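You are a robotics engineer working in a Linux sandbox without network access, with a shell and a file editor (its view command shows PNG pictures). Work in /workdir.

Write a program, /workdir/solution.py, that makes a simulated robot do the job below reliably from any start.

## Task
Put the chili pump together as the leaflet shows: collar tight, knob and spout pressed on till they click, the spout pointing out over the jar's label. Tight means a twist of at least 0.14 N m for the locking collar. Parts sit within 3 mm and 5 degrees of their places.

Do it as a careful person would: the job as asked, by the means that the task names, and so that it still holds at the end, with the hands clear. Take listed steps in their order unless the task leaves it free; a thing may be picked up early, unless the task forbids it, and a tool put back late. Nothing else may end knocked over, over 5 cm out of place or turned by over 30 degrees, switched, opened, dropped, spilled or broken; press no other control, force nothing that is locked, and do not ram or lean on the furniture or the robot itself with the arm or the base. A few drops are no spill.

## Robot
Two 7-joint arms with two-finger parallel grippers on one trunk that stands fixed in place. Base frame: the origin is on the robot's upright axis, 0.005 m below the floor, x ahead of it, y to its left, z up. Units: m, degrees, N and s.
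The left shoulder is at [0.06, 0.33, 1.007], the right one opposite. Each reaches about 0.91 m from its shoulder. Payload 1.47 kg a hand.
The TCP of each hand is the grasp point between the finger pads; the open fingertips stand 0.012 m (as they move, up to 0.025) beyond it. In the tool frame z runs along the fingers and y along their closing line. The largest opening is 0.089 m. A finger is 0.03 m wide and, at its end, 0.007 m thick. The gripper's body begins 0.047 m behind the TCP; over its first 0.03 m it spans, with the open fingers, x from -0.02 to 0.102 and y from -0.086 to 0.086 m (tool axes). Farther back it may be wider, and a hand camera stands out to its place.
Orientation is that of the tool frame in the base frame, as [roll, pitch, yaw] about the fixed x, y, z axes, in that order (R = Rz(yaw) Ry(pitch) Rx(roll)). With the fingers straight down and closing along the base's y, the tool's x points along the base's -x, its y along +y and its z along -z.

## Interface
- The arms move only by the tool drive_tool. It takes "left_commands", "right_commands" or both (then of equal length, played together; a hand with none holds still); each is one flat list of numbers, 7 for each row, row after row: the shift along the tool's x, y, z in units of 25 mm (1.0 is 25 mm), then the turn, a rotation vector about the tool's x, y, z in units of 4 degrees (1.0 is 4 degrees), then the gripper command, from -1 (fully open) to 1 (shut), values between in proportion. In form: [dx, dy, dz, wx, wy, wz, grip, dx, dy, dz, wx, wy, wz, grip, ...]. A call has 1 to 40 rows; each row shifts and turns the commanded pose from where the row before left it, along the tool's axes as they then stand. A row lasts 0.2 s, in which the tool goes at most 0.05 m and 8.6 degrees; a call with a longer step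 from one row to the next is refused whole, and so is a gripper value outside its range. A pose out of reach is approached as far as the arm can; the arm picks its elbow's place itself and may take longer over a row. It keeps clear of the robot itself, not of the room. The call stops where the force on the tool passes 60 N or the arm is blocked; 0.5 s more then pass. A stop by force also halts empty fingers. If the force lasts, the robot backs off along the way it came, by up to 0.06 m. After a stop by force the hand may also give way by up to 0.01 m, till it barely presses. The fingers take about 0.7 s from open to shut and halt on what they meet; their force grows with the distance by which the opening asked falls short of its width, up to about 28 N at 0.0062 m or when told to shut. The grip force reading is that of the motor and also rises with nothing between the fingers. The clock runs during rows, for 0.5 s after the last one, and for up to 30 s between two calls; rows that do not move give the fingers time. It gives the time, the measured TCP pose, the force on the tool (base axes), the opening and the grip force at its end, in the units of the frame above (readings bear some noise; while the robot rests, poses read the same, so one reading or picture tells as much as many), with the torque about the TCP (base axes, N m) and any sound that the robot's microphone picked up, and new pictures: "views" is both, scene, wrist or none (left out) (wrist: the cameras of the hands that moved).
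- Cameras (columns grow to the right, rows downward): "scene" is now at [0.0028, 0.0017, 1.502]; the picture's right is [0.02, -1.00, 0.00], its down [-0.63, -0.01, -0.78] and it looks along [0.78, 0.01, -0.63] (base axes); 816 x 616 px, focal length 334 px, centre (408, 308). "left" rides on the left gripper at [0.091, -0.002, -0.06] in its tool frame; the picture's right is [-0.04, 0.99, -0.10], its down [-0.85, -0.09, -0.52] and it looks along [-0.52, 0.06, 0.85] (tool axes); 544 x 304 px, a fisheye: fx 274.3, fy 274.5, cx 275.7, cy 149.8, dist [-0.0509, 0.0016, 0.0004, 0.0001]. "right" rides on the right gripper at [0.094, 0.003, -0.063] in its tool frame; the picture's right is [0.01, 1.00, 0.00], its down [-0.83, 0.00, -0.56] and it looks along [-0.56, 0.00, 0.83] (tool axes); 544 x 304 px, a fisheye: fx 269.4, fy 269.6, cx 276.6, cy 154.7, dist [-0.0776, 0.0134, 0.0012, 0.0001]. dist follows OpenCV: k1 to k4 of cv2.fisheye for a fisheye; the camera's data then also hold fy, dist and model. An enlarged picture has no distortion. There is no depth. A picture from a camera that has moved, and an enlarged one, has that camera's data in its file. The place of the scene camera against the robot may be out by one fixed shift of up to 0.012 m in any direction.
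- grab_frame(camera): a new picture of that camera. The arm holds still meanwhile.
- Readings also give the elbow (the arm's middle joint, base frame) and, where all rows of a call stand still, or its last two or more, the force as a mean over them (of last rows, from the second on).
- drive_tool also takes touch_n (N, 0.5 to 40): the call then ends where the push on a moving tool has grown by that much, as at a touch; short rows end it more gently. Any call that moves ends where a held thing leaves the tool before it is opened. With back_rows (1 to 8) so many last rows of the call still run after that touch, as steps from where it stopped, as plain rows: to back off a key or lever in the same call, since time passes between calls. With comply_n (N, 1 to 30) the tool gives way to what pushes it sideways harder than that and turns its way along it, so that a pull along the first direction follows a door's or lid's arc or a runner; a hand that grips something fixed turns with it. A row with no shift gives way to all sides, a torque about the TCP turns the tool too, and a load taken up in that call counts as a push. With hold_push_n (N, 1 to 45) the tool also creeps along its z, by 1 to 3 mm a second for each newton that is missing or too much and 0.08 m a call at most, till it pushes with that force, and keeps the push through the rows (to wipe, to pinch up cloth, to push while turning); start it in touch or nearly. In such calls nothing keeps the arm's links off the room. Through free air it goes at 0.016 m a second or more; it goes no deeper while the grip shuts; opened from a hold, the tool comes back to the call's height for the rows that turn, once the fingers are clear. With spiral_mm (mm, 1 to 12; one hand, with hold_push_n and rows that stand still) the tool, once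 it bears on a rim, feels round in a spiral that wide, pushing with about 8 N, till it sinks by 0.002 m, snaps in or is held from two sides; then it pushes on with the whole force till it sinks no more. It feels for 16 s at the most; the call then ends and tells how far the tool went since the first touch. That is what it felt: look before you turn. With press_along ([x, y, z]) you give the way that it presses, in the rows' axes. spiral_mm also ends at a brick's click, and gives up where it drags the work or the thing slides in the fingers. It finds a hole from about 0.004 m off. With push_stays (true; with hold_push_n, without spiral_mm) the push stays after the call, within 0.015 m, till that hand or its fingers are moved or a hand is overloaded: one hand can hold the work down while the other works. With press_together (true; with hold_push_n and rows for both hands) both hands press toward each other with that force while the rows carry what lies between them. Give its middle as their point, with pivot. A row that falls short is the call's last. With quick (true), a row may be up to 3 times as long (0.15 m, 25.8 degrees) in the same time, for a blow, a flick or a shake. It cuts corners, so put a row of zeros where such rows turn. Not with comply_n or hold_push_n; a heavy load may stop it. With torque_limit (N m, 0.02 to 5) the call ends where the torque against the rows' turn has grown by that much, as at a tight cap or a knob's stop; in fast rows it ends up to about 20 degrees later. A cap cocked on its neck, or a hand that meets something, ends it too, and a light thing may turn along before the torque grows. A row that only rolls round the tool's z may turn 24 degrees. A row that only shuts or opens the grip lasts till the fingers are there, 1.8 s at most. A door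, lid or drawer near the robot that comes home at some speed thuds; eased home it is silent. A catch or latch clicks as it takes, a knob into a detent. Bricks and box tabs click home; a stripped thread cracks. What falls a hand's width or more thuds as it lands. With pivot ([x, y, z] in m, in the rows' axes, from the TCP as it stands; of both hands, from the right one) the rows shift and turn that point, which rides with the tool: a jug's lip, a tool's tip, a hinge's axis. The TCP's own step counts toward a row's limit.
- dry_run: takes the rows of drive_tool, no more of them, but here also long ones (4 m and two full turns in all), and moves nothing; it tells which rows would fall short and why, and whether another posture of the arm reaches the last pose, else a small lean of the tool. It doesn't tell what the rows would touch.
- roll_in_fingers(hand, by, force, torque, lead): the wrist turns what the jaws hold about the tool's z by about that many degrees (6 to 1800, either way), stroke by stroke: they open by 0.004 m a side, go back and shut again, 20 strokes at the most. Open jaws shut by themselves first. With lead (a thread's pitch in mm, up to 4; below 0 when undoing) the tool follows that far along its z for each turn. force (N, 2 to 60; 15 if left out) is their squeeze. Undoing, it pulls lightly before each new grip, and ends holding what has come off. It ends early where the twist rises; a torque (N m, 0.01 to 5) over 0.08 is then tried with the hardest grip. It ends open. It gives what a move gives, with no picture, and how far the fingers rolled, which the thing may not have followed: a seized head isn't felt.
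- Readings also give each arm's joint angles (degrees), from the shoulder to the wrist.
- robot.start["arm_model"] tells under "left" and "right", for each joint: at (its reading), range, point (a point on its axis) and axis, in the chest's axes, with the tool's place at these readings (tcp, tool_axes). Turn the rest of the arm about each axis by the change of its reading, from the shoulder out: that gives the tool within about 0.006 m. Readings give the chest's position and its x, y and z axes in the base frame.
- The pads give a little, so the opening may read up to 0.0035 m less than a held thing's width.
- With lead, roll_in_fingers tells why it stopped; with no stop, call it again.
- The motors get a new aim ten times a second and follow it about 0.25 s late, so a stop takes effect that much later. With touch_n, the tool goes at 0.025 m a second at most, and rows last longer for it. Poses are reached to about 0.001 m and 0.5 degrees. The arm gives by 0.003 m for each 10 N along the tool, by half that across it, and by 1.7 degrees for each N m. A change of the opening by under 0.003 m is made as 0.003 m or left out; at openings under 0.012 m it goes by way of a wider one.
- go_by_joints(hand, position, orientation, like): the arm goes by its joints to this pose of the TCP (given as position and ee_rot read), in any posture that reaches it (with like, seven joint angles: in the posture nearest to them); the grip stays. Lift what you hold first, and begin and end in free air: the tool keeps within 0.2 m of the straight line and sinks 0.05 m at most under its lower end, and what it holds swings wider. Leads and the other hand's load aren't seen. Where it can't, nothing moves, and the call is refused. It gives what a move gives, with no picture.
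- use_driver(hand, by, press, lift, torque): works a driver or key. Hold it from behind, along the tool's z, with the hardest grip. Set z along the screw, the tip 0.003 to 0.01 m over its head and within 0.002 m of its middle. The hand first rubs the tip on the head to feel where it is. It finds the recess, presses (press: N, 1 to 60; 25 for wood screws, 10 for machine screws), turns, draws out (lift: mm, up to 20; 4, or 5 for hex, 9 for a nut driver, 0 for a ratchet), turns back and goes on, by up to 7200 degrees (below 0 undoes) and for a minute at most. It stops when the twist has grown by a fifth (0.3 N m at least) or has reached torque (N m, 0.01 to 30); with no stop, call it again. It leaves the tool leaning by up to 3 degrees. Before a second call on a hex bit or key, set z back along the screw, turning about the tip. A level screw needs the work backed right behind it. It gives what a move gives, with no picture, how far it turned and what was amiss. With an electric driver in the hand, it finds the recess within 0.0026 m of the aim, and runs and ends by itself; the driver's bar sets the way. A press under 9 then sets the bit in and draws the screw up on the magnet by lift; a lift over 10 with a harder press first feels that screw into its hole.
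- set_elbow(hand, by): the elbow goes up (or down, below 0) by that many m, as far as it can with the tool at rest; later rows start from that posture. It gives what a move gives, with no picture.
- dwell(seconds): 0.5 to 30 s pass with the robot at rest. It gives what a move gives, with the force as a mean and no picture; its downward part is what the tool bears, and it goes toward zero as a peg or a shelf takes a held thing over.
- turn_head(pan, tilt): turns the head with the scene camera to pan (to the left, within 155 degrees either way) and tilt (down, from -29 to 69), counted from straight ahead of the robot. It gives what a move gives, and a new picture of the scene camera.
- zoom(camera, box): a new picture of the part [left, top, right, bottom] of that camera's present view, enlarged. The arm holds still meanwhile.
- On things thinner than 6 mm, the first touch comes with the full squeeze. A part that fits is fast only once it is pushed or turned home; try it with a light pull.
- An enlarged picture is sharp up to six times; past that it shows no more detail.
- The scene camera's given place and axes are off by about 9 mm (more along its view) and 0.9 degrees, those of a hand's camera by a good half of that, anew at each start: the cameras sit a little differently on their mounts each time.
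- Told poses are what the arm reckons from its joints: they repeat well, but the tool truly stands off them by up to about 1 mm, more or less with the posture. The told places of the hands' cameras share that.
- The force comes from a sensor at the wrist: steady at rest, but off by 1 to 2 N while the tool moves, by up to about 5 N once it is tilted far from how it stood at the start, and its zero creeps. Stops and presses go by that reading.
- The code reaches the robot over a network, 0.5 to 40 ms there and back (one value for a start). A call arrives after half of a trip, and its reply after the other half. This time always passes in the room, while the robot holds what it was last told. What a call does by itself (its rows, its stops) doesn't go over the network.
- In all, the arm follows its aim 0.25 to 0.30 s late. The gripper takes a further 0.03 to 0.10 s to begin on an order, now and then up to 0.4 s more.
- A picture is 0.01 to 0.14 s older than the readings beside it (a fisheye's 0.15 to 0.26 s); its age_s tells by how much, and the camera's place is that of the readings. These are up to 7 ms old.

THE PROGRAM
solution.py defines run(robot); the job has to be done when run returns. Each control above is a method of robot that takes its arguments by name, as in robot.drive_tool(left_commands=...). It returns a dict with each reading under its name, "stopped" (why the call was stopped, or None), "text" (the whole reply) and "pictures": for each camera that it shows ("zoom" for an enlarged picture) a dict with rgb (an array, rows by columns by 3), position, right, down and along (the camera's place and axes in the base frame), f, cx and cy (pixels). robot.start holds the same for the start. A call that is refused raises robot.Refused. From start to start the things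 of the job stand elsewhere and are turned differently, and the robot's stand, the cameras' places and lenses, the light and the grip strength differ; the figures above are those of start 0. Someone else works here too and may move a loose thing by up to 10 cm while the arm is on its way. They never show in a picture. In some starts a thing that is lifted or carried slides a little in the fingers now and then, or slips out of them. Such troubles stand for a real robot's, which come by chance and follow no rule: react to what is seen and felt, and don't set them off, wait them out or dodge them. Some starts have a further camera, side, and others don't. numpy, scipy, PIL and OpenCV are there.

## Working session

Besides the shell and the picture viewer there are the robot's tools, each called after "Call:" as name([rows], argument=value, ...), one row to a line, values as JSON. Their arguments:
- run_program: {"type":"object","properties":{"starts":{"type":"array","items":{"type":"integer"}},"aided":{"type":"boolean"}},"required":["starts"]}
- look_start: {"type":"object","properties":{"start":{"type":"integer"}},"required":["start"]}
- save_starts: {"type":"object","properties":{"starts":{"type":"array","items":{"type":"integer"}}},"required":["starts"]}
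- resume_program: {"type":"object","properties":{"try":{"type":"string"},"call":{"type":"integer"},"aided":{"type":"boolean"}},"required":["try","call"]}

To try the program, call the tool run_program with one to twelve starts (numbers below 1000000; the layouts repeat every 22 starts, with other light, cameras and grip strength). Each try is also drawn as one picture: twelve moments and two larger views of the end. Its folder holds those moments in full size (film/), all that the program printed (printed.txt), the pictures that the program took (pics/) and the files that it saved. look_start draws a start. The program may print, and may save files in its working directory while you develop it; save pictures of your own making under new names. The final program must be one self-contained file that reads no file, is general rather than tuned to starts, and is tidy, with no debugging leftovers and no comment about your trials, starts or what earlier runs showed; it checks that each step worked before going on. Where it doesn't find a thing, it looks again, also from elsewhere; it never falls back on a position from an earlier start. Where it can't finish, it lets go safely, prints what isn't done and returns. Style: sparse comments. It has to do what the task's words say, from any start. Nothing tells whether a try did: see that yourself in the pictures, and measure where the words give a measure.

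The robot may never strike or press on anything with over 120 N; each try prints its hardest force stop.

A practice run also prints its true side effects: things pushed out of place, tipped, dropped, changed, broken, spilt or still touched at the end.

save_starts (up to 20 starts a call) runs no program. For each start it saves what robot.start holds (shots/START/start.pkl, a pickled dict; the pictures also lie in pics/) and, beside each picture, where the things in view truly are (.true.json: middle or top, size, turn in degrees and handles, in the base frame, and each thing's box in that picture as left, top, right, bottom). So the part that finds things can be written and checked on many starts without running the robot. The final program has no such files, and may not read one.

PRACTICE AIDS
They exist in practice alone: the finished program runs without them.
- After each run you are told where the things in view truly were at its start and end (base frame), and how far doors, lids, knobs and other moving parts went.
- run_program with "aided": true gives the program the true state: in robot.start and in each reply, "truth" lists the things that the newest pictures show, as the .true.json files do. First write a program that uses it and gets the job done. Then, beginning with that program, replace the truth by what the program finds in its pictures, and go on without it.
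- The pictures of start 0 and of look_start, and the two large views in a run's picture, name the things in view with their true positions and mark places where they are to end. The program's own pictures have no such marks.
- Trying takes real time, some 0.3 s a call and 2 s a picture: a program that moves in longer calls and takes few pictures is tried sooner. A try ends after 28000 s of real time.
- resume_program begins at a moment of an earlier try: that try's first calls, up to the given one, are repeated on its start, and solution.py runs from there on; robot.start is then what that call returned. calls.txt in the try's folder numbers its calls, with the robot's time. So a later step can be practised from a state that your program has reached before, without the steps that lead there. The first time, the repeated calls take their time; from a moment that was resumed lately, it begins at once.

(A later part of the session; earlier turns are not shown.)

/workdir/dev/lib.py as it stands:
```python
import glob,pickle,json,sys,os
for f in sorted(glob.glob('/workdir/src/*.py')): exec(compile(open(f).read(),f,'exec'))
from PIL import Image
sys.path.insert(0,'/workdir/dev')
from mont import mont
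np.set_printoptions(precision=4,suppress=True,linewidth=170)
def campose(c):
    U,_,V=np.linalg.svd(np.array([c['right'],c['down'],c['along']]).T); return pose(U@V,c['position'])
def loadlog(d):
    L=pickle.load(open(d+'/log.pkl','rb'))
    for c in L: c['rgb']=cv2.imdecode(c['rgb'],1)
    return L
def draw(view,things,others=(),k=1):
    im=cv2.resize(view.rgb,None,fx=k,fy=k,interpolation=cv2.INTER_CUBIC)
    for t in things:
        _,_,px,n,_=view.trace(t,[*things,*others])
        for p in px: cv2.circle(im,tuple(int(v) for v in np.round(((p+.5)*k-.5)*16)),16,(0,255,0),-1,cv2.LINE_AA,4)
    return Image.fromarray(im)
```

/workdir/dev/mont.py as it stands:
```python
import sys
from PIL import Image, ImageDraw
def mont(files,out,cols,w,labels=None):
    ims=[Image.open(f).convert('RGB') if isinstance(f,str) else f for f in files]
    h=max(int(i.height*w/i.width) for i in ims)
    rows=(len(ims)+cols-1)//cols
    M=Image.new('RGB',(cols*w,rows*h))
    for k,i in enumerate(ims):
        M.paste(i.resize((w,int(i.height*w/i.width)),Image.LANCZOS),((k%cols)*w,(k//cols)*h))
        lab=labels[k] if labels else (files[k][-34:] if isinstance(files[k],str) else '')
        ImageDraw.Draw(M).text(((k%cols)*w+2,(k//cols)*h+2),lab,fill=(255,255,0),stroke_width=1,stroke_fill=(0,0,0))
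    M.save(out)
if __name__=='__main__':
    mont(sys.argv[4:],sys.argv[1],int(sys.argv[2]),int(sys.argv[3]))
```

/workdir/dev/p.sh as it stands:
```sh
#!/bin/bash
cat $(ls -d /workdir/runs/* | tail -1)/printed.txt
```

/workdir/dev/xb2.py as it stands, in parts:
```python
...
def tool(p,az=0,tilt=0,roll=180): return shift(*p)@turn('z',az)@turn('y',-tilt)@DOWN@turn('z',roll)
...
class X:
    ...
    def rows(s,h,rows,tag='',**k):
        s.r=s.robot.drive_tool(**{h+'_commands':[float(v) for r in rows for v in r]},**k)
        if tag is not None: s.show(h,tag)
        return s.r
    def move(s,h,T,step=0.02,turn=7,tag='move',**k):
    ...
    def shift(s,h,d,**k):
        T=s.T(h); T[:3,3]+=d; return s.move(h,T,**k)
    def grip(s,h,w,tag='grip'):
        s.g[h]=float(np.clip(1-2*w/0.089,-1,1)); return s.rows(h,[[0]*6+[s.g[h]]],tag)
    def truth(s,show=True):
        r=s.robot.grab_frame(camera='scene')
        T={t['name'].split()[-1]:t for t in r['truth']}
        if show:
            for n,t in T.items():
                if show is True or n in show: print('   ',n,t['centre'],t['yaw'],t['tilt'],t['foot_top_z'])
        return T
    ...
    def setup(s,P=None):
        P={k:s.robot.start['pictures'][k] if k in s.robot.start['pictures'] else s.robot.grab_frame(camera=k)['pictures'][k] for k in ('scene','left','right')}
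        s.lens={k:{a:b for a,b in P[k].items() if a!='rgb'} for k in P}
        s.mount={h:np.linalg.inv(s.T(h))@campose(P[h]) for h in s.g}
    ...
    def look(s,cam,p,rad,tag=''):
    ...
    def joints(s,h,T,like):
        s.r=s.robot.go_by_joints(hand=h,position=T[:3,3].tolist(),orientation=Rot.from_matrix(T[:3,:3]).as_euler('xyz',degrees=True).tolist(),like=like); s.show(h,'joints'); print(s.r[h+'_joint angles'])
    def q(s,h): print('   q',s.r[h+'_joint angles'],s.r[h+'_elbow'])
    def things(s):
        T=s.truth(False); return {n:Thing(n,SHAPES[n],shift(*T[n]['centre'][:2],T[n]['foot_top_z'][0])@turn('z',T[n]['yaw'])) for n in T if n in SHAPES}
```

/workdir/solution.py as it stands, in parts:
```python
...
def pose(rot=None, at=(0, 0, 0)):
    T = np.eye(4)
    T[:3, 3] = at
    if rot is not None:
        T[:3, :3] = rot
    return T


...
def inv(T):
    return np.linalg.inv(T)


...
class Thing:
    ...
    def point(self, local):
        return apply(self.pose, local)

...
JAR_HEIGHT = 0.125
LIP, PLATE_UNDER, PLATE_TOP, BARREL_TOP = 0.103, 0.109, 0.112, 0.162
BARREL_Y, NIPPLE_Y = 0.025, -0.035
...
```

```bash
cd /workdir && ls runs/013_start3 runs/013_start3/film && head -c 1500 runs/013_start3/printed.txt; echo; cat runs/012_start3/printed.txt | cut -c1-260
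```

```text
runs/013_start3:
calls.txt
film
film.png
log.pkl
pics
printed.txt
solution.py

runs/013_start3/film:
00_31s.png
01_42s.png
02_56s.png
03_58s.png
04_60s.png
05_63s.png
06_66s.png
07_69s.png
08_71s.png
09_74s.png
10_77s.png
11_78s.png
 t 57.6 right [0.5946, 0.0071, 0.896] [-178.1, -1.2, 19.9] F [-1.2, -1.3, 2.2] M [0.08, -0.11, 0.01] w 0.0 22.8 []
    plunger [0.618, -0.278, 0.8] -109.0 0 [0.75, 0.85]
 t 59.0 right [0.5955, 0.0068, 0.8954] [-178.0, -1.3, 19.9] F [-1.4, -2.2, 4.1] M [0.16, -0.1, 0.02] w 0.0 22.5 []
    plunger [0.618, -0.278, 0.8] -109.0 0 [0.75, 0.85]
 t 60.4 right [0.5956, 0.0068, 0.8952] [-177.9, -1.4, 19.9] F [-1.5, -2.8, 5.7] M [0.22, -0.11, 0.02] w 0.0 22.4 []
    plunger [0.618, -0.278, 0.8] -109.0 0 [0.75, 0.85]
 t 61.7 right [0.5963, 0.0062, 0.8945] [-177.8, -1.5, 19.9] F [-1.4, -3.4, 7.9] M [0.25, -0.11, 0.03] w 0.0 21.8 []
    plunger [0.618, -0.278, 0.8] -109.0 0 [0.75, 0.85]
 t 63.1 right [0.5963, 0.0062, 0.8945] [-177.8, -1.5, 19.8] F [-1.8, -3.8, 10.1] M [0.22, -0.07, 0.03] w 0.0 21.9 []
    plunger [0.618, -0.278, 0.8] -109.0 0 [0.75, 0.85]
 t 64.4 right [0.5964, 0.0062, 0.8945] [-177.8, -1.5, 19.8] F [-3.1, -4.7, 12.7] M [0.22, -0.01, 0.02] w 0.0 21.9 []
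    plunger [0.618, -0.278, 0.8] -109.0 0 [0.75, 0.85]
 t 65.8 right [0.5964, 0.0061, 0.8944] [-177.8, -1.5, 19.8] F [-4.2, -5.5, 15.4] M [0.18, 0.08, 0.02] w 0.0 22.4 []
    plunger [0.618, -0.278, 0.8] -109.0 0 [0.75, 0.85]
 t 67.2 right [0.5964, 0.0061, 0.8944] [-177.8, -1.5, 19.8] F [-5.5, -6.4, 18.1] M [0.18, 0.11, 0.03] w 0.0 21.9 []
    plunger [0.618, -0.278, 0.8] -109.0 0 [0.75, 0.85]
 t 68.5 right [0.5964, 0.0061, 0.8944] [-177.7, -1.5, 19.8] F [-7.1, -7.4, 20.8] M [0.15, 0.17, 0.02] w 0.0 21.9 []
    plunger [0.6
move t 32.5 right [0.5931, 0.0124, 0.9248] [179.8, -0.1, 100.1] F [0.0, 0.0, -6.8] M [-0.02, 0.14, 0.01] w 0.0321 27.9 []
    body [0.618, 0.016, 0.856] 100.0 0 [0.774, 0.937]
move t 34.9 right [0.593, 0.013, 0.9081] [179.8, 0.0, 99.8] F [0.1, 0.7, -5.3] M [0.0, -0.05, 0.05] w 0.0321 27.8 []
    jar [0.618, 0.017, 0.803] 100.0 0 [0.74, 0.865]
    body [0.617, 0.017, 0.839] 100.0 0 [0.757, 0.921]
goal [0.5934 0.0127 0.91  ] [-180.    0.  100.]
    jar [0.618, 0.017, 0.803] 100.0 0 [0.74, 0.865]
    body [0.618, 0.017, 0.838] 100.0 0 [0.757, 0.919]
grip t 44.8 right [0.6178, -0.2774, 0.8498] [179.9, 0.3, 20.0] F [0.1, 0.0, -0.5] M [0.03, 0.01, 0.0] w 0.0081 27.8 []
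move t 47.5 right [0.6166, -0.2774, 1.0496] [179.9, 0.4, 20.0] F [-0.4, 0.1, -1.4] M [-0.03, -0.07, 0.0] w 0.0081 27.8 []
top [0.5934 0.0127 0.919 ]
move t 52.1 right [0.5929, 0.012, 1.0247] [180.0, -0.3, 20.0] F [-0.3, -0.2, -1.2] M [0.03, -0.04, 0.0] w 0.0081 27.7 []
move t 53.8 right [0.5935, 0.0126, 1.0161] [-179.7, 0.0, 20.0] F [-0.3, 0.1, -0.6] M [0.02, -0.11, 0.0] w 0.0081 27.7 ['stopped in row 6 (right hand): the force on the tool changed by as much as was asked']
    plunger [0.594, 0.012, 0.967] -97.0 0 [0.917, 1.017]
 t 60.3 right [0.5934, 0.0126, 0.9807] [-179.8, 0.6, 19.5] F [-0.1, -0.1, -2.7] M [0.09, -0.14, 0.0] w 0.0081 28.2 ['the right tool went since the first touch: [0.0002, 0.0001, -0.0351]', 'stopped in row 10 (right hand): it sank and bears again, or is held fro
    body [0.618, 0.017, 0.838] 100.0 0 [0.757, 0.919]
    plunger [0.593, 0.012, 0.932] -97.0 1 [0.881, 0.982]
    plunger [0.593, 0.012, 0.932] -97.0 1 [0.881, 0.982]
grip t 71.6 right [0.5133, -0.2457, 0.777] [-179.9, 0.1, 59.9] F [-0.4, -0.1, -0.4] M [0.01, -0.07, 0.0] w 0.0441 28.0 []
move t 74.7 right [0.5131, -0.2459, 1.0182] [179.9, -0.1, 59.9] F [-0.6, -0.2, -1.0] M [0.03, -0.09, -0.01] w 0.0441 27.3 []
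    collar [0.513, -0.246, 1.001] -152.0 0 [0.992, 1.011]
rod [0.593 0.012 0.981]
move t 78.8 right [0.5938, 0.0117, 1.0136] [179.9, -0.2, 59.8] F [-0.3, -0.3, -0.4] M [0.04, -0.05, 0.0] w 0.0441 27.5 []
move t 84.5 right [0.5931, 0.0119, 0.9446] [-180.0, 0.0, 60.4] F [-0.6, 0.1, -0.6] M [0.03, -0.05, 0.01] w 0.0441 27.8 ['stopped in row 26 (right hand): the force on the tool changed by as much as was asked']
    collar [0.594, 0.012, 0.928] -151.0 0 [0.918, 0.937]
 t 87.7 right [0.5928, 0.0125, 0.9379] [-179.8, 0.1, 60.4] F [-0.6, 0.6, -0.3] M [-0.01, -0.09, 0.01] w 0.0441 27.3 ['the right tool went since the first touch: [-0.0002, 0.0005, -0.0067]', 'stopped in row 10 (right hand): it sank and bears again, or is held f
    plunger [0.593, 0.012, 0.93] -97.0 0 [0.88, 0.98]
    collar [0.593, 0.012, 0.921] -151.0 0 [0.911, 0.931]
```

View /workdir/runs/013_start3/film.png

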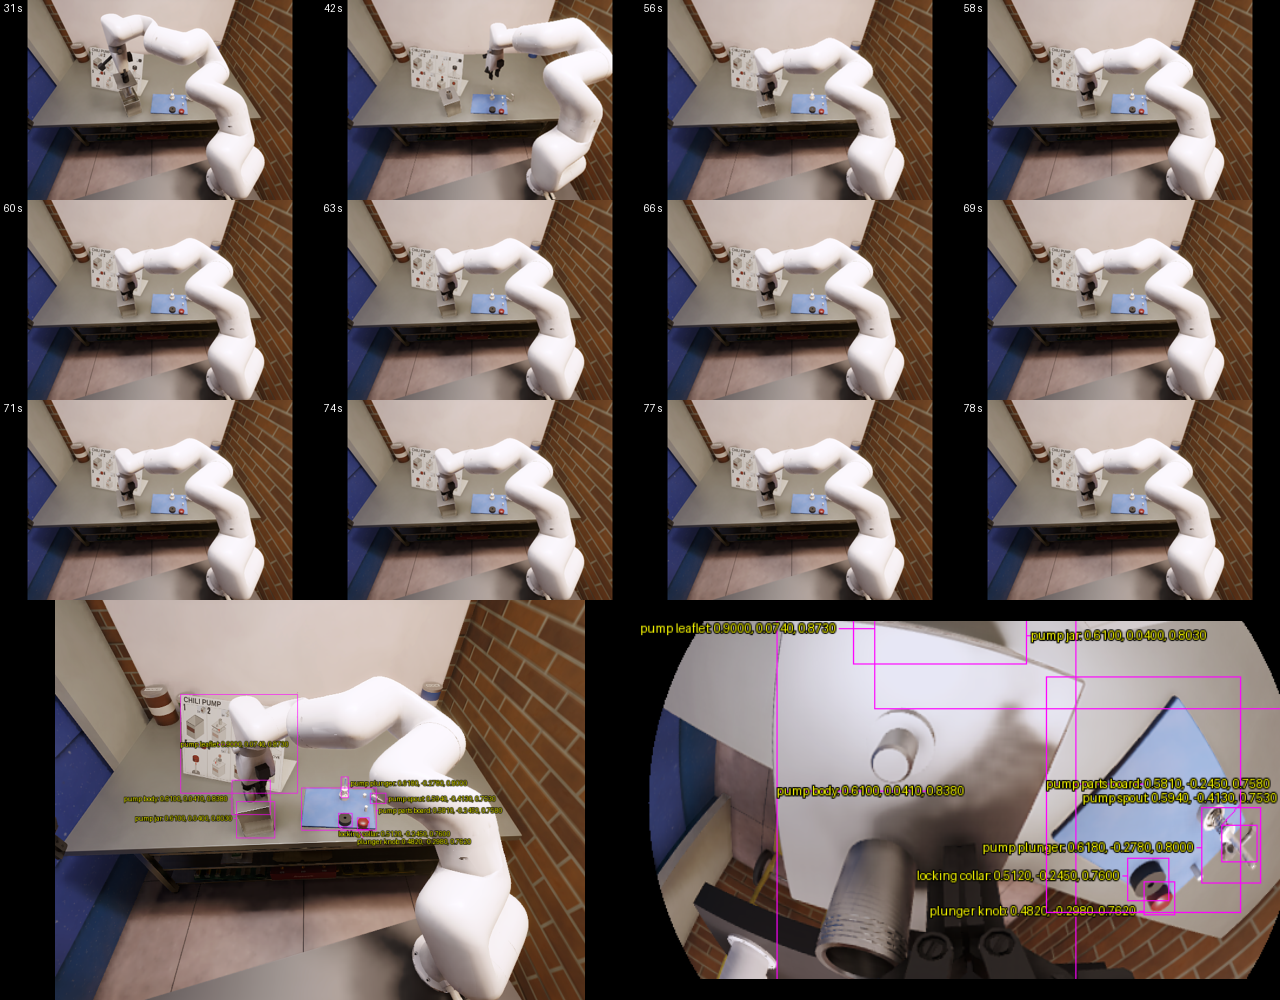

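```bash
cd /workdir && cat > dev/e6.py <<'E'
def run(robot):
    x=X(robot); x.setup(); h='right'
    x.move('left',tool([.35,.4,1.08],roll=0),tag=None)
    T=x.things(); body,jar=T['body'],T['jar']
    b=body.point([0,BARREL_Y,BARREL_TOP-.012])
    x.joints(h,tool(b+[-.1,-.05,.12],20),[20,0,0,90,0,90,0])
    x.grip(h,.055,None); x.move(h,tool(b+[0,0,.05],68),tag=None)
    x.move(h,tool(b,68),tag=None)
    x.grip(h,0,None)
    x.shift(h,[0,0,.14],tag=None,step=.012)
    G=inv(body.pose)@tool(b,68); goal=x.things()['jar'].pose@shift(z=JAR_HEIGHT-PLATE_UNDER)
    x.move(h,shift(z=.135)@goal@G,tag=None,step=.012,turn=4)
    x.move(h,shift(z=.015)@goal@G,tag=None,step=.012); x.truth(['body'])
    x.move(h,shift(z=-.003)@goal@G,step=.002,touch_n=8); x.truth(['body','jar'])
    x.grip(h,.06,None); x.shift(h,[0,0,.06],tag=None); x.truth(['body','jar'])
    p=x.things()['plunger'].point([0,0,.1])
    x.grip(h,.04,None); x.move(h,tool(p+[0,0,.12],20),tag=None); x.move(h,tool(p,20),tag=None); x.grip(h,0); x.shift(h,[0,0,.2],tag=None)
    T=x.things(); top=T['body'].point([0,BARREL_Y,BARREL_TOP]); print('top',top)
    x.move(h,tool(top+[0,0,.125],20),tag=None);x.move(h,tool(top+[0,0,.105],20),tag=None)
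    x.move(h,tool(top+[0,0,.03],20),step=.003,touch_n=4); x.truth(['plunger'])
    x.rows(h,[[0]*6+[1]]*10,hold_push_n=8,spiral_mm=3); x.truth(['plunger','body'])
    for i in range(8):
        x.rows(h,[[0,0,.06,0,0,0,1]]*2+[[0]*6+[1]]*2); x.truth(['plunger'])
        if x.r['right_force'][2]>12: break
    x.grip(h,.03,None); x.shift(h,[0,0,.06],tag=None); x.truth(['plunger']); x.look('scene',top,.05)
    p=x.things()['collar'].point([0,0,.027])
    x.grip(h,.06,None); x.move(h,tool(p+[0,0,.22],60),tag=None); x.move(h,tool(p,60),tag=None); x.grip(h,0,None); x.shift(h,[0,0,.24],tag=None)
    T=x.things(); top=T['plunger'].point([0,0,.1]); print('rod',top)
    x.move(h,tool(top+[0,0,.05],120),tag=None);x.move(h,tool(top+[0,0,.032],120),tag=None)
    x.move(h,tool(top+[0,0,-.05],120),step=.003,touch_n=4); x.truth(['collar'])
    x.rows(h,[[0]*6+[1]]*10,hold_push_n=8,spiral_mm=3); x.truth(['plunger','collar']); x.q(h)
    for i in range(8):
        x.rows(h,[[0,0,0,0,0,2,1]]*4,hold_push_n=5,torque_limit=.2); x.truth(['collar','jar'])
        if x.r['stopped']: break
    x.look('scene',top-[0,0,.05],.05)
    x.r=robot.roll_in_fingers(hand=h,by=1080,lead=2,torque=.2); print(x.r['text']); x.truth(['collar','jar','plunger'])
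    x.look('scene',top-[0,0,.05],.05)
E
cat src/*.py dev/xb2.py dev/e6.py > solution.py
```

```text
(no output)
```

Call:
run_program(starts=[3], aided=true)

```text
start 3: the program ran to its end; ended at 182 s after 83 calls; force stops 0; side effects: none; picture: runs/014_start3/film.png
truly, at the start (base frame, m): pump jar middle [0.618, 0.017, 0.803], turned 100.0 degrees; pump body middle [0.59, -0.163, 0.831], turned 68.0 degrees; pump plunger middle [0.618, -0.277, 0.8], turned -96.0 degrees; locking collar middle [0.512, -0.245, 0.76], turned -152.0 degrees; plunger knob middle [0.482, -0.298, 0.762], turned -166.0 degrees; pump spout middle [0.594, -0.413, 0.753], turned -118.0 degrees; pump parts board middle [0.581, -0.245, 0.758], turned -108.0 degrees
truly, at the end (base frame, m): pump jar middle [0.617, 0.013, 0.803], turned 96.0 degrees; pump body middle [0.618, 0.013, 0.838], turned 97.0 degrees; pump plunger middle [0.593, 0.01, 0.92], turned -102.0 degrees; locking collar middle [0.593, 0.01, 0.915], turned -99.0 degrees; plunger knob middle [0.482, -0.298, 0.762], turned -166.0 degrees; pump spout middle [0.594, -0.413, 0.753], turned -118.0 degrees; pump parts board middle [0.581, -0.245, 0.758], turned -108.0 degrees; pump leaflet middle [0.9, 0.074, 0.873], turned -121.0 degrees
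ar [0.617, 0.016, 0.803] 102.0 0 [0.74, 0.866]
    collar [0.593, 0.01, 0.921] -168.0 0 [0.911, 0.93]
 t 106.2 right [0.5919, 0.0108, 0.9352] [179.8, -0.6, 24.4] F [1.1, 5.9, 4.9] M [-0.06, -0.16, 0.02] w 0.0423 24.5 []
    jar [0.617, 0.016, 0.803] 102.0 0 [0.74, 0.866]
    collar [0.593, 0.01, 0.92] 160.0 0 [0.911, 0.93]
 t 107.6 right [0.5917, 0.0106, 0.9349] [-179.9, -0.5, -7.8] F [0.4, 6.0, 6.0] M [-0.17, -0.2, 0.02] w 0.0423 24.5 []
    jar [0.617, 0.016, 0.803] 102.0 0 [0.74, 0.866]
    collar [0.592, 0.01, 0.92] 128.0 0 [0.911, 0.93]
 t 109.0 right [0.5917, 0.0103, 0.9347] [-179.7, 0.0, -40.0] F [1.1, 5.0, 5.9] M [-0.21, -0.05, 0.02] w 0.0423 25.0 []
    jar [0.617, 0.016, 0.803] 102.0 0 [0.74, 0.866]
    collar [0.592, 0.01, 0.92] 96.0 0 [0.911, 0.93]
 t 110.3 right [0.5918, 0.0103, 0.9347] [-179.6, 0.2, -71.7] F [1.3, 5.0, 4.4] M [0.07, 0.02, 0.03] w 0.0423 24.9 []
    jar [0.617, 0.016, 0.803] 102.0 0 [0.74, 0.865]
    collar [0.592, 0.01, 0.92] 64.0 0 [0.91, 0.929]
 t 111.7 right [0.592, 0.0103, 0.9345] [-179.7, 0.3, -103.8] F [-0.7, 4.2, 4.7] M [-0.01, -0.25, 0.03] w 0.0423 24.6 []
    jar [0.617, 0.016, 0.803] 102.0 0 [0.74, 0.865]
    collar [0.592, 0.01, 0.92] 32.0 0 [0.91, 0.929]
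 t 113.0 right [0.5921, 0.0102, 0.9343] [-179.9, 0.4, -135.6] F [0.4, 4.6, 4.3] M [0.03, -0.25, 0.03] w 0.0423 24.8 []
    jar [0.617, 0.016, 0.803] 102.0 0 [0.74, 0.865]
    collar [0.592, 0.01, 0.92] 0.0 0 [0.91, 0.929]
time_s: 182.2
left_position: [0.3497, 0.4, 1.0799]
left_ee_rot: [180.0, 0.0, 179.9]
left_force: [-0.3, -0.4, 0.1]
left_mean force: [-0.36, -0.03, 0.14]
left_torque: [0.07, -0.04, 0.0]
left_gripper_width: 0.0888
left_finger_force: 0.2
left_joint angles: [36.8, -44.9, -32.4, 128.4, -22.2, 91.6, -168.1]
left_elbow: [-0.0639, 0.4582, 1.2459]
right_position: [0.5932, 0.0106, 0.9304]
right_ee_rot: [-180.0, 0.3, 6.2]
right_force: [-0.5, -0.1, -0.8]
right_mean force: [-0.6, -0.13, -0.83]
right_torque: [0.02, -0.06, 0.0]
right_gripper_width: 0.0639
right_finger_force: 0.1
right_joint angles: [29.6, 34.6, 4.1, 75.0, -2.3, 70.9, 27.7]
right_elbow: [0.2403, -0.2231, 1.2189]
chest position: [0.0001, -0.0001, 1.0069]
chest axes: [[1.0, 0.0, 0.0], [0.0, 1.0, 0.0], [0.0, 0.0, 1.0]]
head pan, tilt: [-15.6, 48.5]
fingers rolled: 798.0
strokes: 7
stopped: the twist at the wrist rose to the torque asked for
    jar [0.617, 0.013, 0.803] 96.0 0 [0.74, 0.865]
    plunger [0.593, 0.01, 0.92] -102.0 1 [0.869, 0.97]
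    collar [0.593, 0.01, 0.915] -99.0 0 [0.906, 0.925]
```

```bash
cd /workdir && dev/p.sh | cut -c1-330
```

```text
joints t 7.5 right [0.467, -0.204, 1.0201] [-180.0, -0.2, 20.0] F [0.0, -0.4, -0.3] M [0.06, 0.0, 0.0] w 0.0888 0.0 []
[20.7, -10.2, -3.2, 119.2, -0.6, 70.8, -2.3]
    body [0.617, 0.018, 0.851] 101.0 1 [0.768, 0.934]
move t 24.5 right [0.5933, 0.013, 0.907] [179.6, 0.1, 100.2] F [-1.6, -0.4, -2.5] M [0.05, -0.16, -0.07] w 0.0321 27.9 []
    jar [0.618, 0.017, 0.803] 100.0 0 [0.74, 0.865]
    body [0.618, 0.018, 0.838] 101.0 0 [0.757, 0.919]
    jar [0.618, 0.017, 0.803] 100.0 0 [0.74, 0.865]
    body [0.618, 0.017, 0.838] 101.0 0 [0.757, 0.919]
grip t 35.4 right [0.6181, -0.2774, 0.8499] [179.9, 0.4, 20.0] F [-0.2, 0.2, -0.4] M [-0.01, -0.01, 0.0] w 0.0081 28.4 []
top [0.5935 0.0122 0.919 ]
move t 44.2 right [0.5929, 0.0124, 1.015] [-179.7, 0.0, 19.6] F [-0.9, -0.4, -2.6] M [0.0, 0.02, -0.01] w 0.0081 28.3 ['stopped in row 5 (right hand): the force on the tool changed by as much as was asked']
    plunger [0.593, 0.012, 0.966] -97.0 0 [0.915, 1.016]
 t 50.4 right [0.5935, 0.0116, 0.9824] [-179.2, -0.6, 19.9] F [-0.8, 0.3, -1.7] M [0.08, -0.14, 0.01] w 0.0081 27.8 ['the right tool went since the first touch: [-0.0001, -0.0007, -0.0297]', 'stopped in row 10 (right hand): it sank and bears again, or is held from two sides']
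    body [0.618, 0.017, 0.838] 101.0 0 [0.757, 0.919]
    plunger [0.594, 0.012, 0.933] -97.0 1 [0.883, 0.983]
 t 51.8 right [0.5935, 0.0116, 0.9824] [-179.2, -0.6, 19.9] F [-1.8, -0.5, 2.3] M [0.01, -0.05, 0.01] w 0.0081 28.1 []
    plunger [0.594, 0.012, 0.933] -97.0 1 [0.883, 0.983]
 t 53.1 right [0.5936, 0.012, 0.9804] [-179.2, -0.7, 19.9] F [-1.4, -0.5, 3.4] M [-0.02, 0.02, 0.0] w 0.0081 27.3 []
    plunger [0.594, 0.012, 0.931] -97.0 1 [0.881, 0.981]
 t 54.5 right [0.5937, 0.0119, 0.9777] [-179.2, -0.7, 19.9] F [-1.3, -0.6, 3.4] M [0.01, 0.03, 0.0] w 0.0081 27.8 []
    plunger [0.594, 0.012, 0.928] -97.0 1 [0.878, 0.979]
 t 55.9 right [0.5937, 0.0121, 0.9752] [-179.2, -0.7, 19.9] F [-1.5, -0.7, 3.9] M [-0.02, 0.05, 0.01] w 0.0081 28.1 []
    plunger [0.594, 0.012, 0.926] -97.0 1 [0.875, 0.976]
 t 57.2 right [0.5937, 0.0123, 0.9751] [-179.3, -0.8, 19.9] F [-2.9, -1.3, 6.9] M [-0.07, 0.06, 0.0] w 0.0081 27.7 []
    plunger [0.594, 0.012, 0.926] -97.0 1 [0.875, 0.976]
 t 58.6 right [0.5941, 0.0125, 0.9691] [-179.2, -0.9, 19.9] F [-0.7, 0.2, 2.9] M [0.08, -0.11, 0.0] w 0.0081 27.9 []
    plunger [0.594, 0.013, 0.92] -98.0 1 [0.869, 0.97]
 t 59.9 right [0.5942, 0.0124, 0.9691] [-179.2, -0.9, 19.9] F [-1.9, 0.0, 6.9] M [-0.03, 0.0, 0.01] w 0.0081 28.0 []
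    plunger [0.594, 0.013, 0.92] -98.0 1 [0.869, 0.97]
 t 61.3 right [0.5942, 0.0129, 0.9691] [-179.2, -1.1, 19.9] F [-3.5, -1.0, 11.7] M [-0.11, 0.04, 0.02] w 0.0081 28.1 []
    plunger [0.594, 0.013, 0.92] -98.0 1 [0.869, 0.97]
    plunger [0.594, 0.013, 0.92] -98.0 1 [0.869, 0.97]
rod [0.594 0.013 0.969]
move t 85.0 right [0.5939, 0.0126, 0.9375] [-180.0, 0.2, 119.9] F [-0.6, 0.0, -0.5] M [0.0, -0.09, 0.01] w 0.0435 26.6 ['stopped in row 23 (right hand): the force on the tool changed by as much as was asked']
    collar [0.593, 0.013, 0.921] -98.0 0 [0.911, 0.931]
 t 102.2 right [0.5924, 0.0111, 0.9357] [179.5, -0.1, 119.1] F [2.3, 6.7, 4.2] M [0.04, -0.06, 0.02] w 0.0423 24.8 ['the right tool went since the first touch: [-0.0012, -0.0015, -0.0016]']
    plunger [0.593, 0.011, 0.92] -97.0 1 [0.869, 0.97]
    collar [0.593, 0.011, 0.921] -105.0 0 [0.911, 0.93]
   q [26.9, 33.7, 8.1, 75.9, -4.6, 70.3, -84.0] [0.24, -0.2301, 1.222]
 t 103.5 right [0.5922, 0.0107, 0.9355] [179.6, -0.3, 88.4] F [1.1, 5.8, 4.9] M [-0.04, -0.19, 0.02] w 0.0423 24.6 []
    jar [0.617, 0.016, 0.803] 102.0 0 [0.74, 0.866]
    collar [0.593, 0.01, 0.921] -136.0 0 [0.911, 0.93]
 t 104.9 right [0.592, 0.0107, 0.9353] [179.6, -0.3, 56.1] F [1.5, 6.2, 4.8] M [-0.14, -0.19, 0.03] w 0.0423 24.3 []
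    jar [0.617, 0.016, 0.803] 102.0 0 [0.74, 0.866]
    collar [0.593, 0.01, 0.921] -168.0 0 [0.911, 0.93]
 t 106.2 right [0.5919, 0.0108, 0.9352] [179.8, -0.6, 24.4] F [1.1, 5.9, 4.9] M [-0.06, -0.16, 0.02] w 0.0423 24.5 []
    jar [0.617, 0.016, 0.803] 102.0 0 [0.74, 0.866]
    collar [0.593, 0.01, 0.92] 160.0 0 [0.911, 0.93]
 t 107.6 right [0.5917, 0.0106, 0.9349] [-179.9, -0.5, -7.8] F [0.4, 6.0, 6.0] M [-0.17, -0.2, 0.02] w 0.0423 24.5 []
    jar [0.617, 0.016, 0.803] 102.0 0 [0.74, 0.866]
    collar [0.592, 0.01, 0.92] 128.0 0 [0.911, 0.93]
 t 109.0 right [0.5917, 0.0103, 0.9347] [-179.7, 0.0, -40.0] F [1.1, 5.0, 5.9] M [-0.21, -0.05, 0.02] w 0.0423 25.0 []
    jar [0.617, 0.016, 0.803] 102.0 0 [0.74, 0.866]
    collar [0.592, 0.01, 0.92] 96.0 0 [0.911, 0.93]
 t 110.3 right [0.5918, 0.0103, 0.9347] [-179.6, 0.2, -71.7] F [1.3, 5.0, 4.4] M [0.07, 0.02, 0.03] w 0.0423 24.9 []
    jar [0.617, 0.016, 0.803] 102.0 0 [0.74, 0.865]
    collar [0.592, 0.01, 0.92] 64.0 0 [0.91, 0.929]
 t 111.7 right [0.592, 0.0103, 0.9345] [-179.7, 0.3, -103.8] F [-0.7, 4.2, 4.7] M [-0.01, -0.25, 0.03] w 0.0423 24.6 []
    jar [0.617, 0.016, 0.803] 102.0 0 [0.74, 0.865]
    collar [0.592, 0.01, 0.92] 32.0 0 [0.91, 0.929]
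 t 113.0 right [0.5921, 0.0102, 0.9343] [-179.9, 0.4, -135.6] F [0.4, 4.6, 4.3] M [0.03, -0.25, 0.03] w 0.0423 24.8 []
    jar [0.617, 0.016, 0.803] 102.0 0 [0.74, 0.865]
    collar [0.592, 0.01, 0.92] 0.0 0 [0.91, 0.929]
time_s: 182.2
left_position: [0.3497, 0.4, 1.0799]
left_ee_rot: [180.0, 0.0, 179.9]
left_force: [-0.3, -0.4, 0.1]
left_mean force: [-0.36, -0.03, 0.14]
left_torque: [0.07, -0.04, 0.0]
left_gripper_width: 0.0888
left_finger_force: 0.2
left_joint angles: [36.8, -44.9, -32.4, 128.4, -22.2, 91.6, -168.1]
left_elbow: [-0.0639, 0.4582, 1.2459]
right_position: [0.5932, 0.0106, 0.9304]
right_ee_rot: [-180.0, 0.3, 6.2]
right_force: [-0.5, -0.1, -0.8]
right_mean force: [-0.6, -0.13, -0.83]
right_torque: [0.02, -0.06, 0.0]
right_gripper_width: 0.0639
right_finger_force: 0.1
right_joint angles: [29.6, 34.6, 4.1, 75.0, -2.3, 70.9, 27.7]
right_elbow: [0.2403, -0.2231, 1.2189]
chest position: [0.0001, -0.0001, 1.0069]
chest axes: [[1.0, 0.0, 0.0], [0.0, 1.0, 0.0], [0.0, 0.0, 1.0]]
head pan, tilt: [-15.6, 48.5]
fingers rolled: 798.0
strokes: 7
stopped: the twist at the wrist rose to the torque asked for
    jar [0.617, 0.013, 0.803] 96.0 0 [0.74, 0.865]
    plunger [0.593, 0.01, 0.92] -102.0 1 [0.869, 0.97]
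    collar [0.593, 0.01, 0.915] -99.0 0 [0.906, 0.925]
```

```bash
cd /workdir
python -c "
import json,glob
f=glob.glob('shots/3/pics/*scene.true.json')[0]
for t in json.load(open(f)): print(t)
"; cat dev/tab.py; cat dev/geo.py | head -60
```

```text
time_s
things
import json,pickle,glob
from PIL import Image
import numpy as np
for s in range(40):
    d=pickle.load(open(f'shots/{s}/start.pkl','rb'))
    T={}
    for f in glob.glob(f'shots/{s}/pics/*.true.json'):
        for t in json.load(open(f))['things']: T[t['name']]=t
    print(s,list(d['pictures']),d['left_position'],d['right_position'],d['head pan, tilt'],d['chest position'])
    for n,t in T.items(): print('    ',n,t['centre'],t['size'],t['yaw'],t['tilt'],t['foot_top_z'],[k for k in t if k not in('name','centre','size','yaw','tilt','foot_top_z','box')])
from lib import *
P=dict(
 s_r=11,s_h=19.5,s_t=5,s_z1=59,s_y2=-63,s_z2=53,s_y3=-66,s_z3=32,s_f1=11,s_f2=11,s_c=23.5,s_in=7.5,
 k_r=18,k_h=17,k_b=0.,c_r=22,c_in=4.5,c_b=21.7,
 p_r=3.75,p_wr=11,p_w0=40,p_w1=44,p_s=8.5,
 b_fx=25,b_fy=47,b_fc=0,b_fh=16,b_r=16,b_y=25,b_ny=-35,b_pr=6,b_lx=47,b_ly=67,b_l0=104,b_p0=110,b_p1=113,b_px=52,b_py=72,b_in=13,b_nr=10.5,b_n1=118,b_n2=131,b_n=5.5,b_lr=16,
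 j_x=50,j_y=70,j_h=124.5,j_w=2,j_c=5,j_b=2)
def fillet(pts,rs,n=4):
    out=[pts[0]]
    for a,b,c,r in zip(pts,pts[1:],pts[2:],rs):
        u,v=unit(a-b),unit(c-b); h=np.radians(angle(u,v))/2; o=b+unit(u+v)*r/np.sin(h); s=b+u*r/np.tan(h)-o; e=b+v*r/np.tan(h)-o
        out+=[o+rotation(swing(s,e)*i/n)@s for i in range(n+1)]
    return out+[pts[-1]]
def shapes(P):
    g=type('G',(),{k:v/1000 for k,v in P.items()})
    S={}
    s=S['spout']=Shape(.002).drum(g.s_r,0,g.s_h).ring(g.s_in,0)
    path=fillet(np.array([[0,0,g.s_c],[0,0,g.s_z1],[0,g.s_y2,g.s_z2],[0,g.s_y3,g.s_z3]]),[g.s_f1,g.s_f2])
    for a,b in zip(path,path[1:]): s.rod(a,b,g.s_t)
    e=Shape(.002).ring(g.s_t,0).edges; R=rotation(swing(UP,path[-2]-path[-1])); s.edges=np.vstack([s.edges,np.c_[e[:,:3]@R.T+path[-1],e[:,3:6]@R.T,e[:,6]]]); s.path=np.array(path)
    S['knob']=Shape(.002).drum(g.k_r,0,g.k_h).rod((0,0,g.k_h),(0,0,.021),.013,False)
    S['collar']=Shape(.002).rod((0,0,0),(0,0,.019),g.c_b).ring(g.c_b,0).ring(g.c_r,.019).ring(g.c_in,.019)
    S['plunger']=Shape(.002).rod((0,0,g.p_w1),(0,0,.099),g.p_r).ring(g.p_r-.0004,.0996).drum(g.p_wr,g.p_w0,g.p_w1).rod((0,0,0),(0,0,g.p_w0),g.p_s,False)
    s=S['body']=Shape(.003).block((-g.b_fx,g.b_fx),(g.b_fc-g.b_fy,g.b_fc+g.b_fy),(0,g.b_fh)).rectangle(g.b_fx,g.b_fy,0.0005,g.b_fc).rectangle(g.b_fx,g.b_fy,g.b_fh,g.b_fc)
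    s.rod((0,g.b_y,g.b_fh),(0,g.b_y,g.b_l0),g.b_lr).rod((0,g.b_ny,g.b_fh),(0,g.b_ny,g.b_l0),g.b_pr)
    s.block((-g.b_lx,g.b_lx),(-g.b_ly,g.b_ly),(g.b_l0,g.b_p0)).rectangle(g.b_lx,g.b_ly,g.b_l0)
    s.block((-g.b_px,g.b_px),(-g.b_py,g.b_py),(g.b_p0,g.b_p1)).rectangle(g.b_px,g.b_py,g.b_p0).rectangle(g.b_px,g.b_py,g.b_p1)
    s.drum(g.b_r,g.b_p1,.162,0,g.b_y).ring(g.b_in,.162,0,g.b_y).drum(g.b_nr,g.b_p1,g.b_n1,0,g.b_ny).drum(g.b_n,g.b_n1,g.b_n2,0,g.b_ny)
    s=S['jar']=Shape(.003).rectangle(g.j_x,g.j_y,g.j_h,corner=.006).rectangle(g.j_x-g.j_w,g.j_y-g.j_w,g.j_h,corner=.006).rectangle(g.j_x,g.j_y,.0005,corner=.006)
    for a in (-1,1):
        s.block((a*g.j_x,a*(g.j_x-g.j_w)),(-g.j_y+.002,g.j_y-.002),(0,g.j_h)).block((-g.j_x+.002,g.j_x-.002),(a*g.j_y,a*(g.j_y-g.j_w)),(0,g.j_h))
    return S
def bundle(things,views,mounts,keys,shapes,P,reaches,prior=1.5,vd=(.0005,)*3+(.08,)*3):
    """views have .tool (or None), .cam (name), .nom (nominal mount), .nz (nuisance)"""
    P0=dict(P)
    def setcam(v): v.camera.pose=nudged(v.tool,v.camera.nz)@nudged(v.nom,mounts[v.cam])
    cams=list({id(v.camera):v.camera for v in views}.values()); mk=list(mounts)
    o1=6*len(things); o2=o1+6*len(mk); o3=o2+6*len(cams); N=o3+len(keys)
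    pri=[t.pose for t in things]
    rad=lambda d:np.r_[d[:3],np.radians(d[3:])]+1e-7
    st=1/np.concatenate([rad(t.doubt) for t in things]+[rad((.006,)*3+(.6,)*3)]*len(mk)+[rad(vd)]*len(cams)+[np.full(len(keys),prior)])**2
    for reach in reaches:
        S=shapes(P); dS={}
        for k in keys:
            for e in (.01,-.01):
                s=shapes({**P,k:P[k]+e})
                if all(len(s[n].edges)==len(S[n].edges) for n in S): dS[k]=(s,e); break
        for t in things: t.shape=S[t.name]
        rows=[]
        for v in views:
            setcam(v)
            for ti,t in enumerate(things):
                if not v.sees(t): continue
                if getattr(t,'intool',False): t.pose=nudged(v.tool,v.camera.nz)@t.rel; pri[ti]=t.pose
                idx,pts,px,nr,dep=v.trace(t,[o for o in things if v.screen(o)])
                if len(pts)<6: continue
                sc=v.f/np.median(dep); place,stg=v.edges_near(px,nr,reach*sc+1.5)
                sl=np.c_[nr,-((px-v.centre)*nr).sum(1)/v.f]@v.camera.pose[:3,:3].T*(v.f/dep)[:,None]
                J=np.zeros((len(pts),N)); J[:,6*ti:6*ti+6]=np.c_[sl,np.cross(pts-t.at,sl)]
                k=o1+6*mk.index(v.cam); R=v.tool[:3,:3]; J[:,k:k+6]=-np.c_[sl@R,np.cross(pts-v.camera.at,sl)@R]
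```

```bash
cd /workdir && python -c "
import json,glob
f=glob.glob('shots/3/pics/*scene.true.json')[0]
for t in json.load(open(f))['things']: print(t)
"; ls runs/004_start3/pics; python - <<'E'
import sys; sys.path.insert(0,'dev')
from lib import *
ims=[Image.open(f'runs/004_start{s}/pics/002_zoom.png') for s in (3,11)]
W=Image.new('RGB',(816*2,616)); [W.paste(im,(816*i,0)) for i,im in enumerate(ims)]; W.save('view/a.png')
E
```

```text
{'name': 'pump jar', 'centre': [0.618, 0.017, 0.803], 'size': [0.1, 0.14, 0.125], 'yaw': 100.0, 'tilt': 0, 'foot_top_z': [0.74, 0.865], 'box': [281, 267, 352, 362]}
{'name': 'pump body', 'centre': [0.59, -0.163, 0.831], 'size': [0.104, 0.144, 0.162], 'yaw': 68.0, 'tilt': 0, 'foot_top_z': [0.75, 0.912], 'box': [370, 263, 428, 339]}
{'name': 'pump plunger', 'centre': [0.618, -0.277, 0.8], 'size': [0.024, 0.024, 0.1], 'yaw': -96.0, 'tilt': 0, 'foot_top_z': [0.75, 0.85], 'box': [440, 272, 451, 304]}
{'name': 'locking collar', 'centre': [0.512, -0.245, 0.76], 'size': [0.044, 0.044, 0.019], 'yaw': -152.0, 'tilt': 0, 'foot_top_z': [0.75, 0.769], 'box': [436, 328, 457, 349]}
{'name': 'plunger knob', 'centre': [0.482, -0.298, 0.762], 'size': [0.036, 0.036, 0.023], 'yaw': -166.0, 'tilt': 0, 'foot_top_z': [0.75, 0.773], 'box': [465, 335, 483, 353]}
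{'name': 'pump spout', 'centre': [0.594, -0.413, 0.753], 'size': [0.022, 0.082, 0.063], 'yaw': -118.0, 'tilt': 109, 'foot_top_z': [0.73, 0.775], 'box': [485, 288, 513, 313]}
{'name': 'pump parts board', 'centre': [0.581, -0.245, 0.758], 'size': [0.25, 0.18, 0.034], 'yaw': -108.0, 'tilt': 0, 'foot_top_z': [0.74, 0.775], 'box': [379, 290, 494, 354]}
000_left.json
000_left.png
000_right.json
000_right.png
000_scene.json
000_scene.png
001_scene.json
001_scene.png
002_zoom.json
002_zoom.png
```

View /workdir/view/a.png

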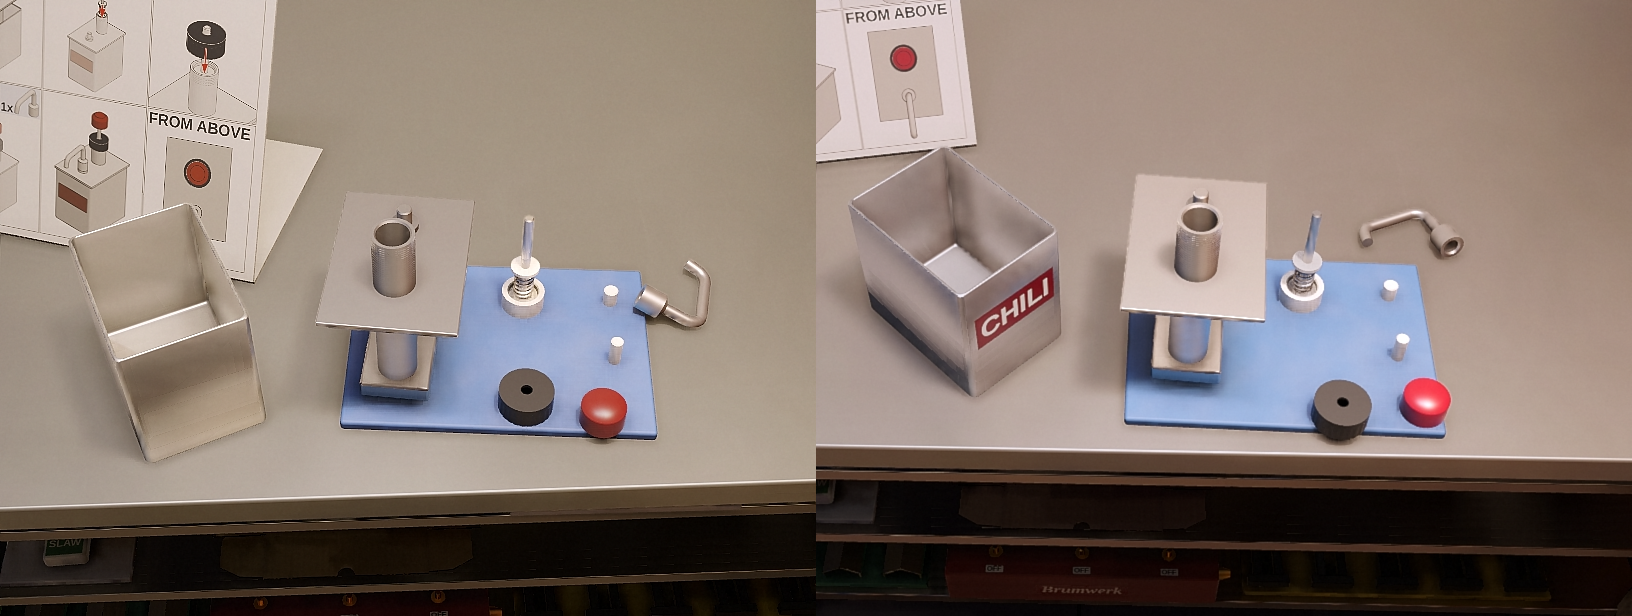

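```bash
cd /workdir && python - <<'E'
import sys; sys.path.insert(0,'dev')
from lib import *
d=pickle.load(open('shots/0/start.pkl','rb'))
for h in ('left','right'):
    m=d['arm_model'][h]; print(h, {k:v for k,v in m.items() if k!='joints'} if isinstance(m,dict) else m)
    for j in m['joints']: print('  ',j)
print([k for k in d if k not in('pictures','arm_model')])
for s in range(22):
    f=glob.glob(f'runs/00[345]_start{s}/truth.json')[0]; T=json.load(open(f)); T={t['name'].split()[-1]:t for t in T}
    d=pickle.load(open(f'shots/{s}/start.pkl','rb'))
    print(s,'L',np.round(d['left_position'],2),'R',np.round(d['right_position'],2),d['head pan, tilt'],' '.join(f"{n} {T[n]['centre'][0]:.2f},{T[n]['centre'][1]:.2f},{T[n]['yaw']:.0f}" for n in ('jar','body','board','leaflet') if n in T))
print(T['leaflet'])
E
```

```text
left {'at': [71.98, -26.45, -41.84, 121.81, -17.56, 79.02, -143.26], 'range': [[-175.0, 175.0], [-116.0, 118.0], [-175.0, 175.0], [-3.0, 181.0], [-175.0, 175.0], [-95.0, 178.0], [-175.0, 175.0]], 'point': [[0.06, 0.33, 0.0], [0.06, 0.33, 0.0], [0.0196, 0.4541, 0.2623], [0.0638, 0.4316, 0.2798], [0.3586, 0.241, 0.2872], [0.3586, 0.241, 0.2872], [0.4195, 0.1955, 0.1903]], 'axis': [[0.0, 0.0, -1.0], [0.9509, 0.3094, 0.0], [0.1378, -0.4236, -0.8953], [0.5237, 0.7984, -0.2971], [-0.7871, 0.5869, 0.1899], [0.5976, 0.8018, -0.001], [0.0002, 0.0011, 1.0]], 'slides': [False, False, False, False, False, False, False], 'tcp': [0.4195, 0.1954, 0.0405], 'tool_axes': [[-1.0, -0.0008, 0.0002], [-0.0008, 1.0, -0.0011], [-0.0002, -0.0011, -1.0]]}Traceback (most recent call last):
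  File "<stdin>", line 6, in <module>
KeyError: 'joints'
```

```bash
cd /workdir && python dev/mont.py view/a.png 2 816 runs/004_start8/pics/001_scene.png runs/005_start14/pics/001_scene.png runs/004_start3/pics/001_scene.png runs/005_start18/pics/002_zoom.png
```

```text
(no output)
```

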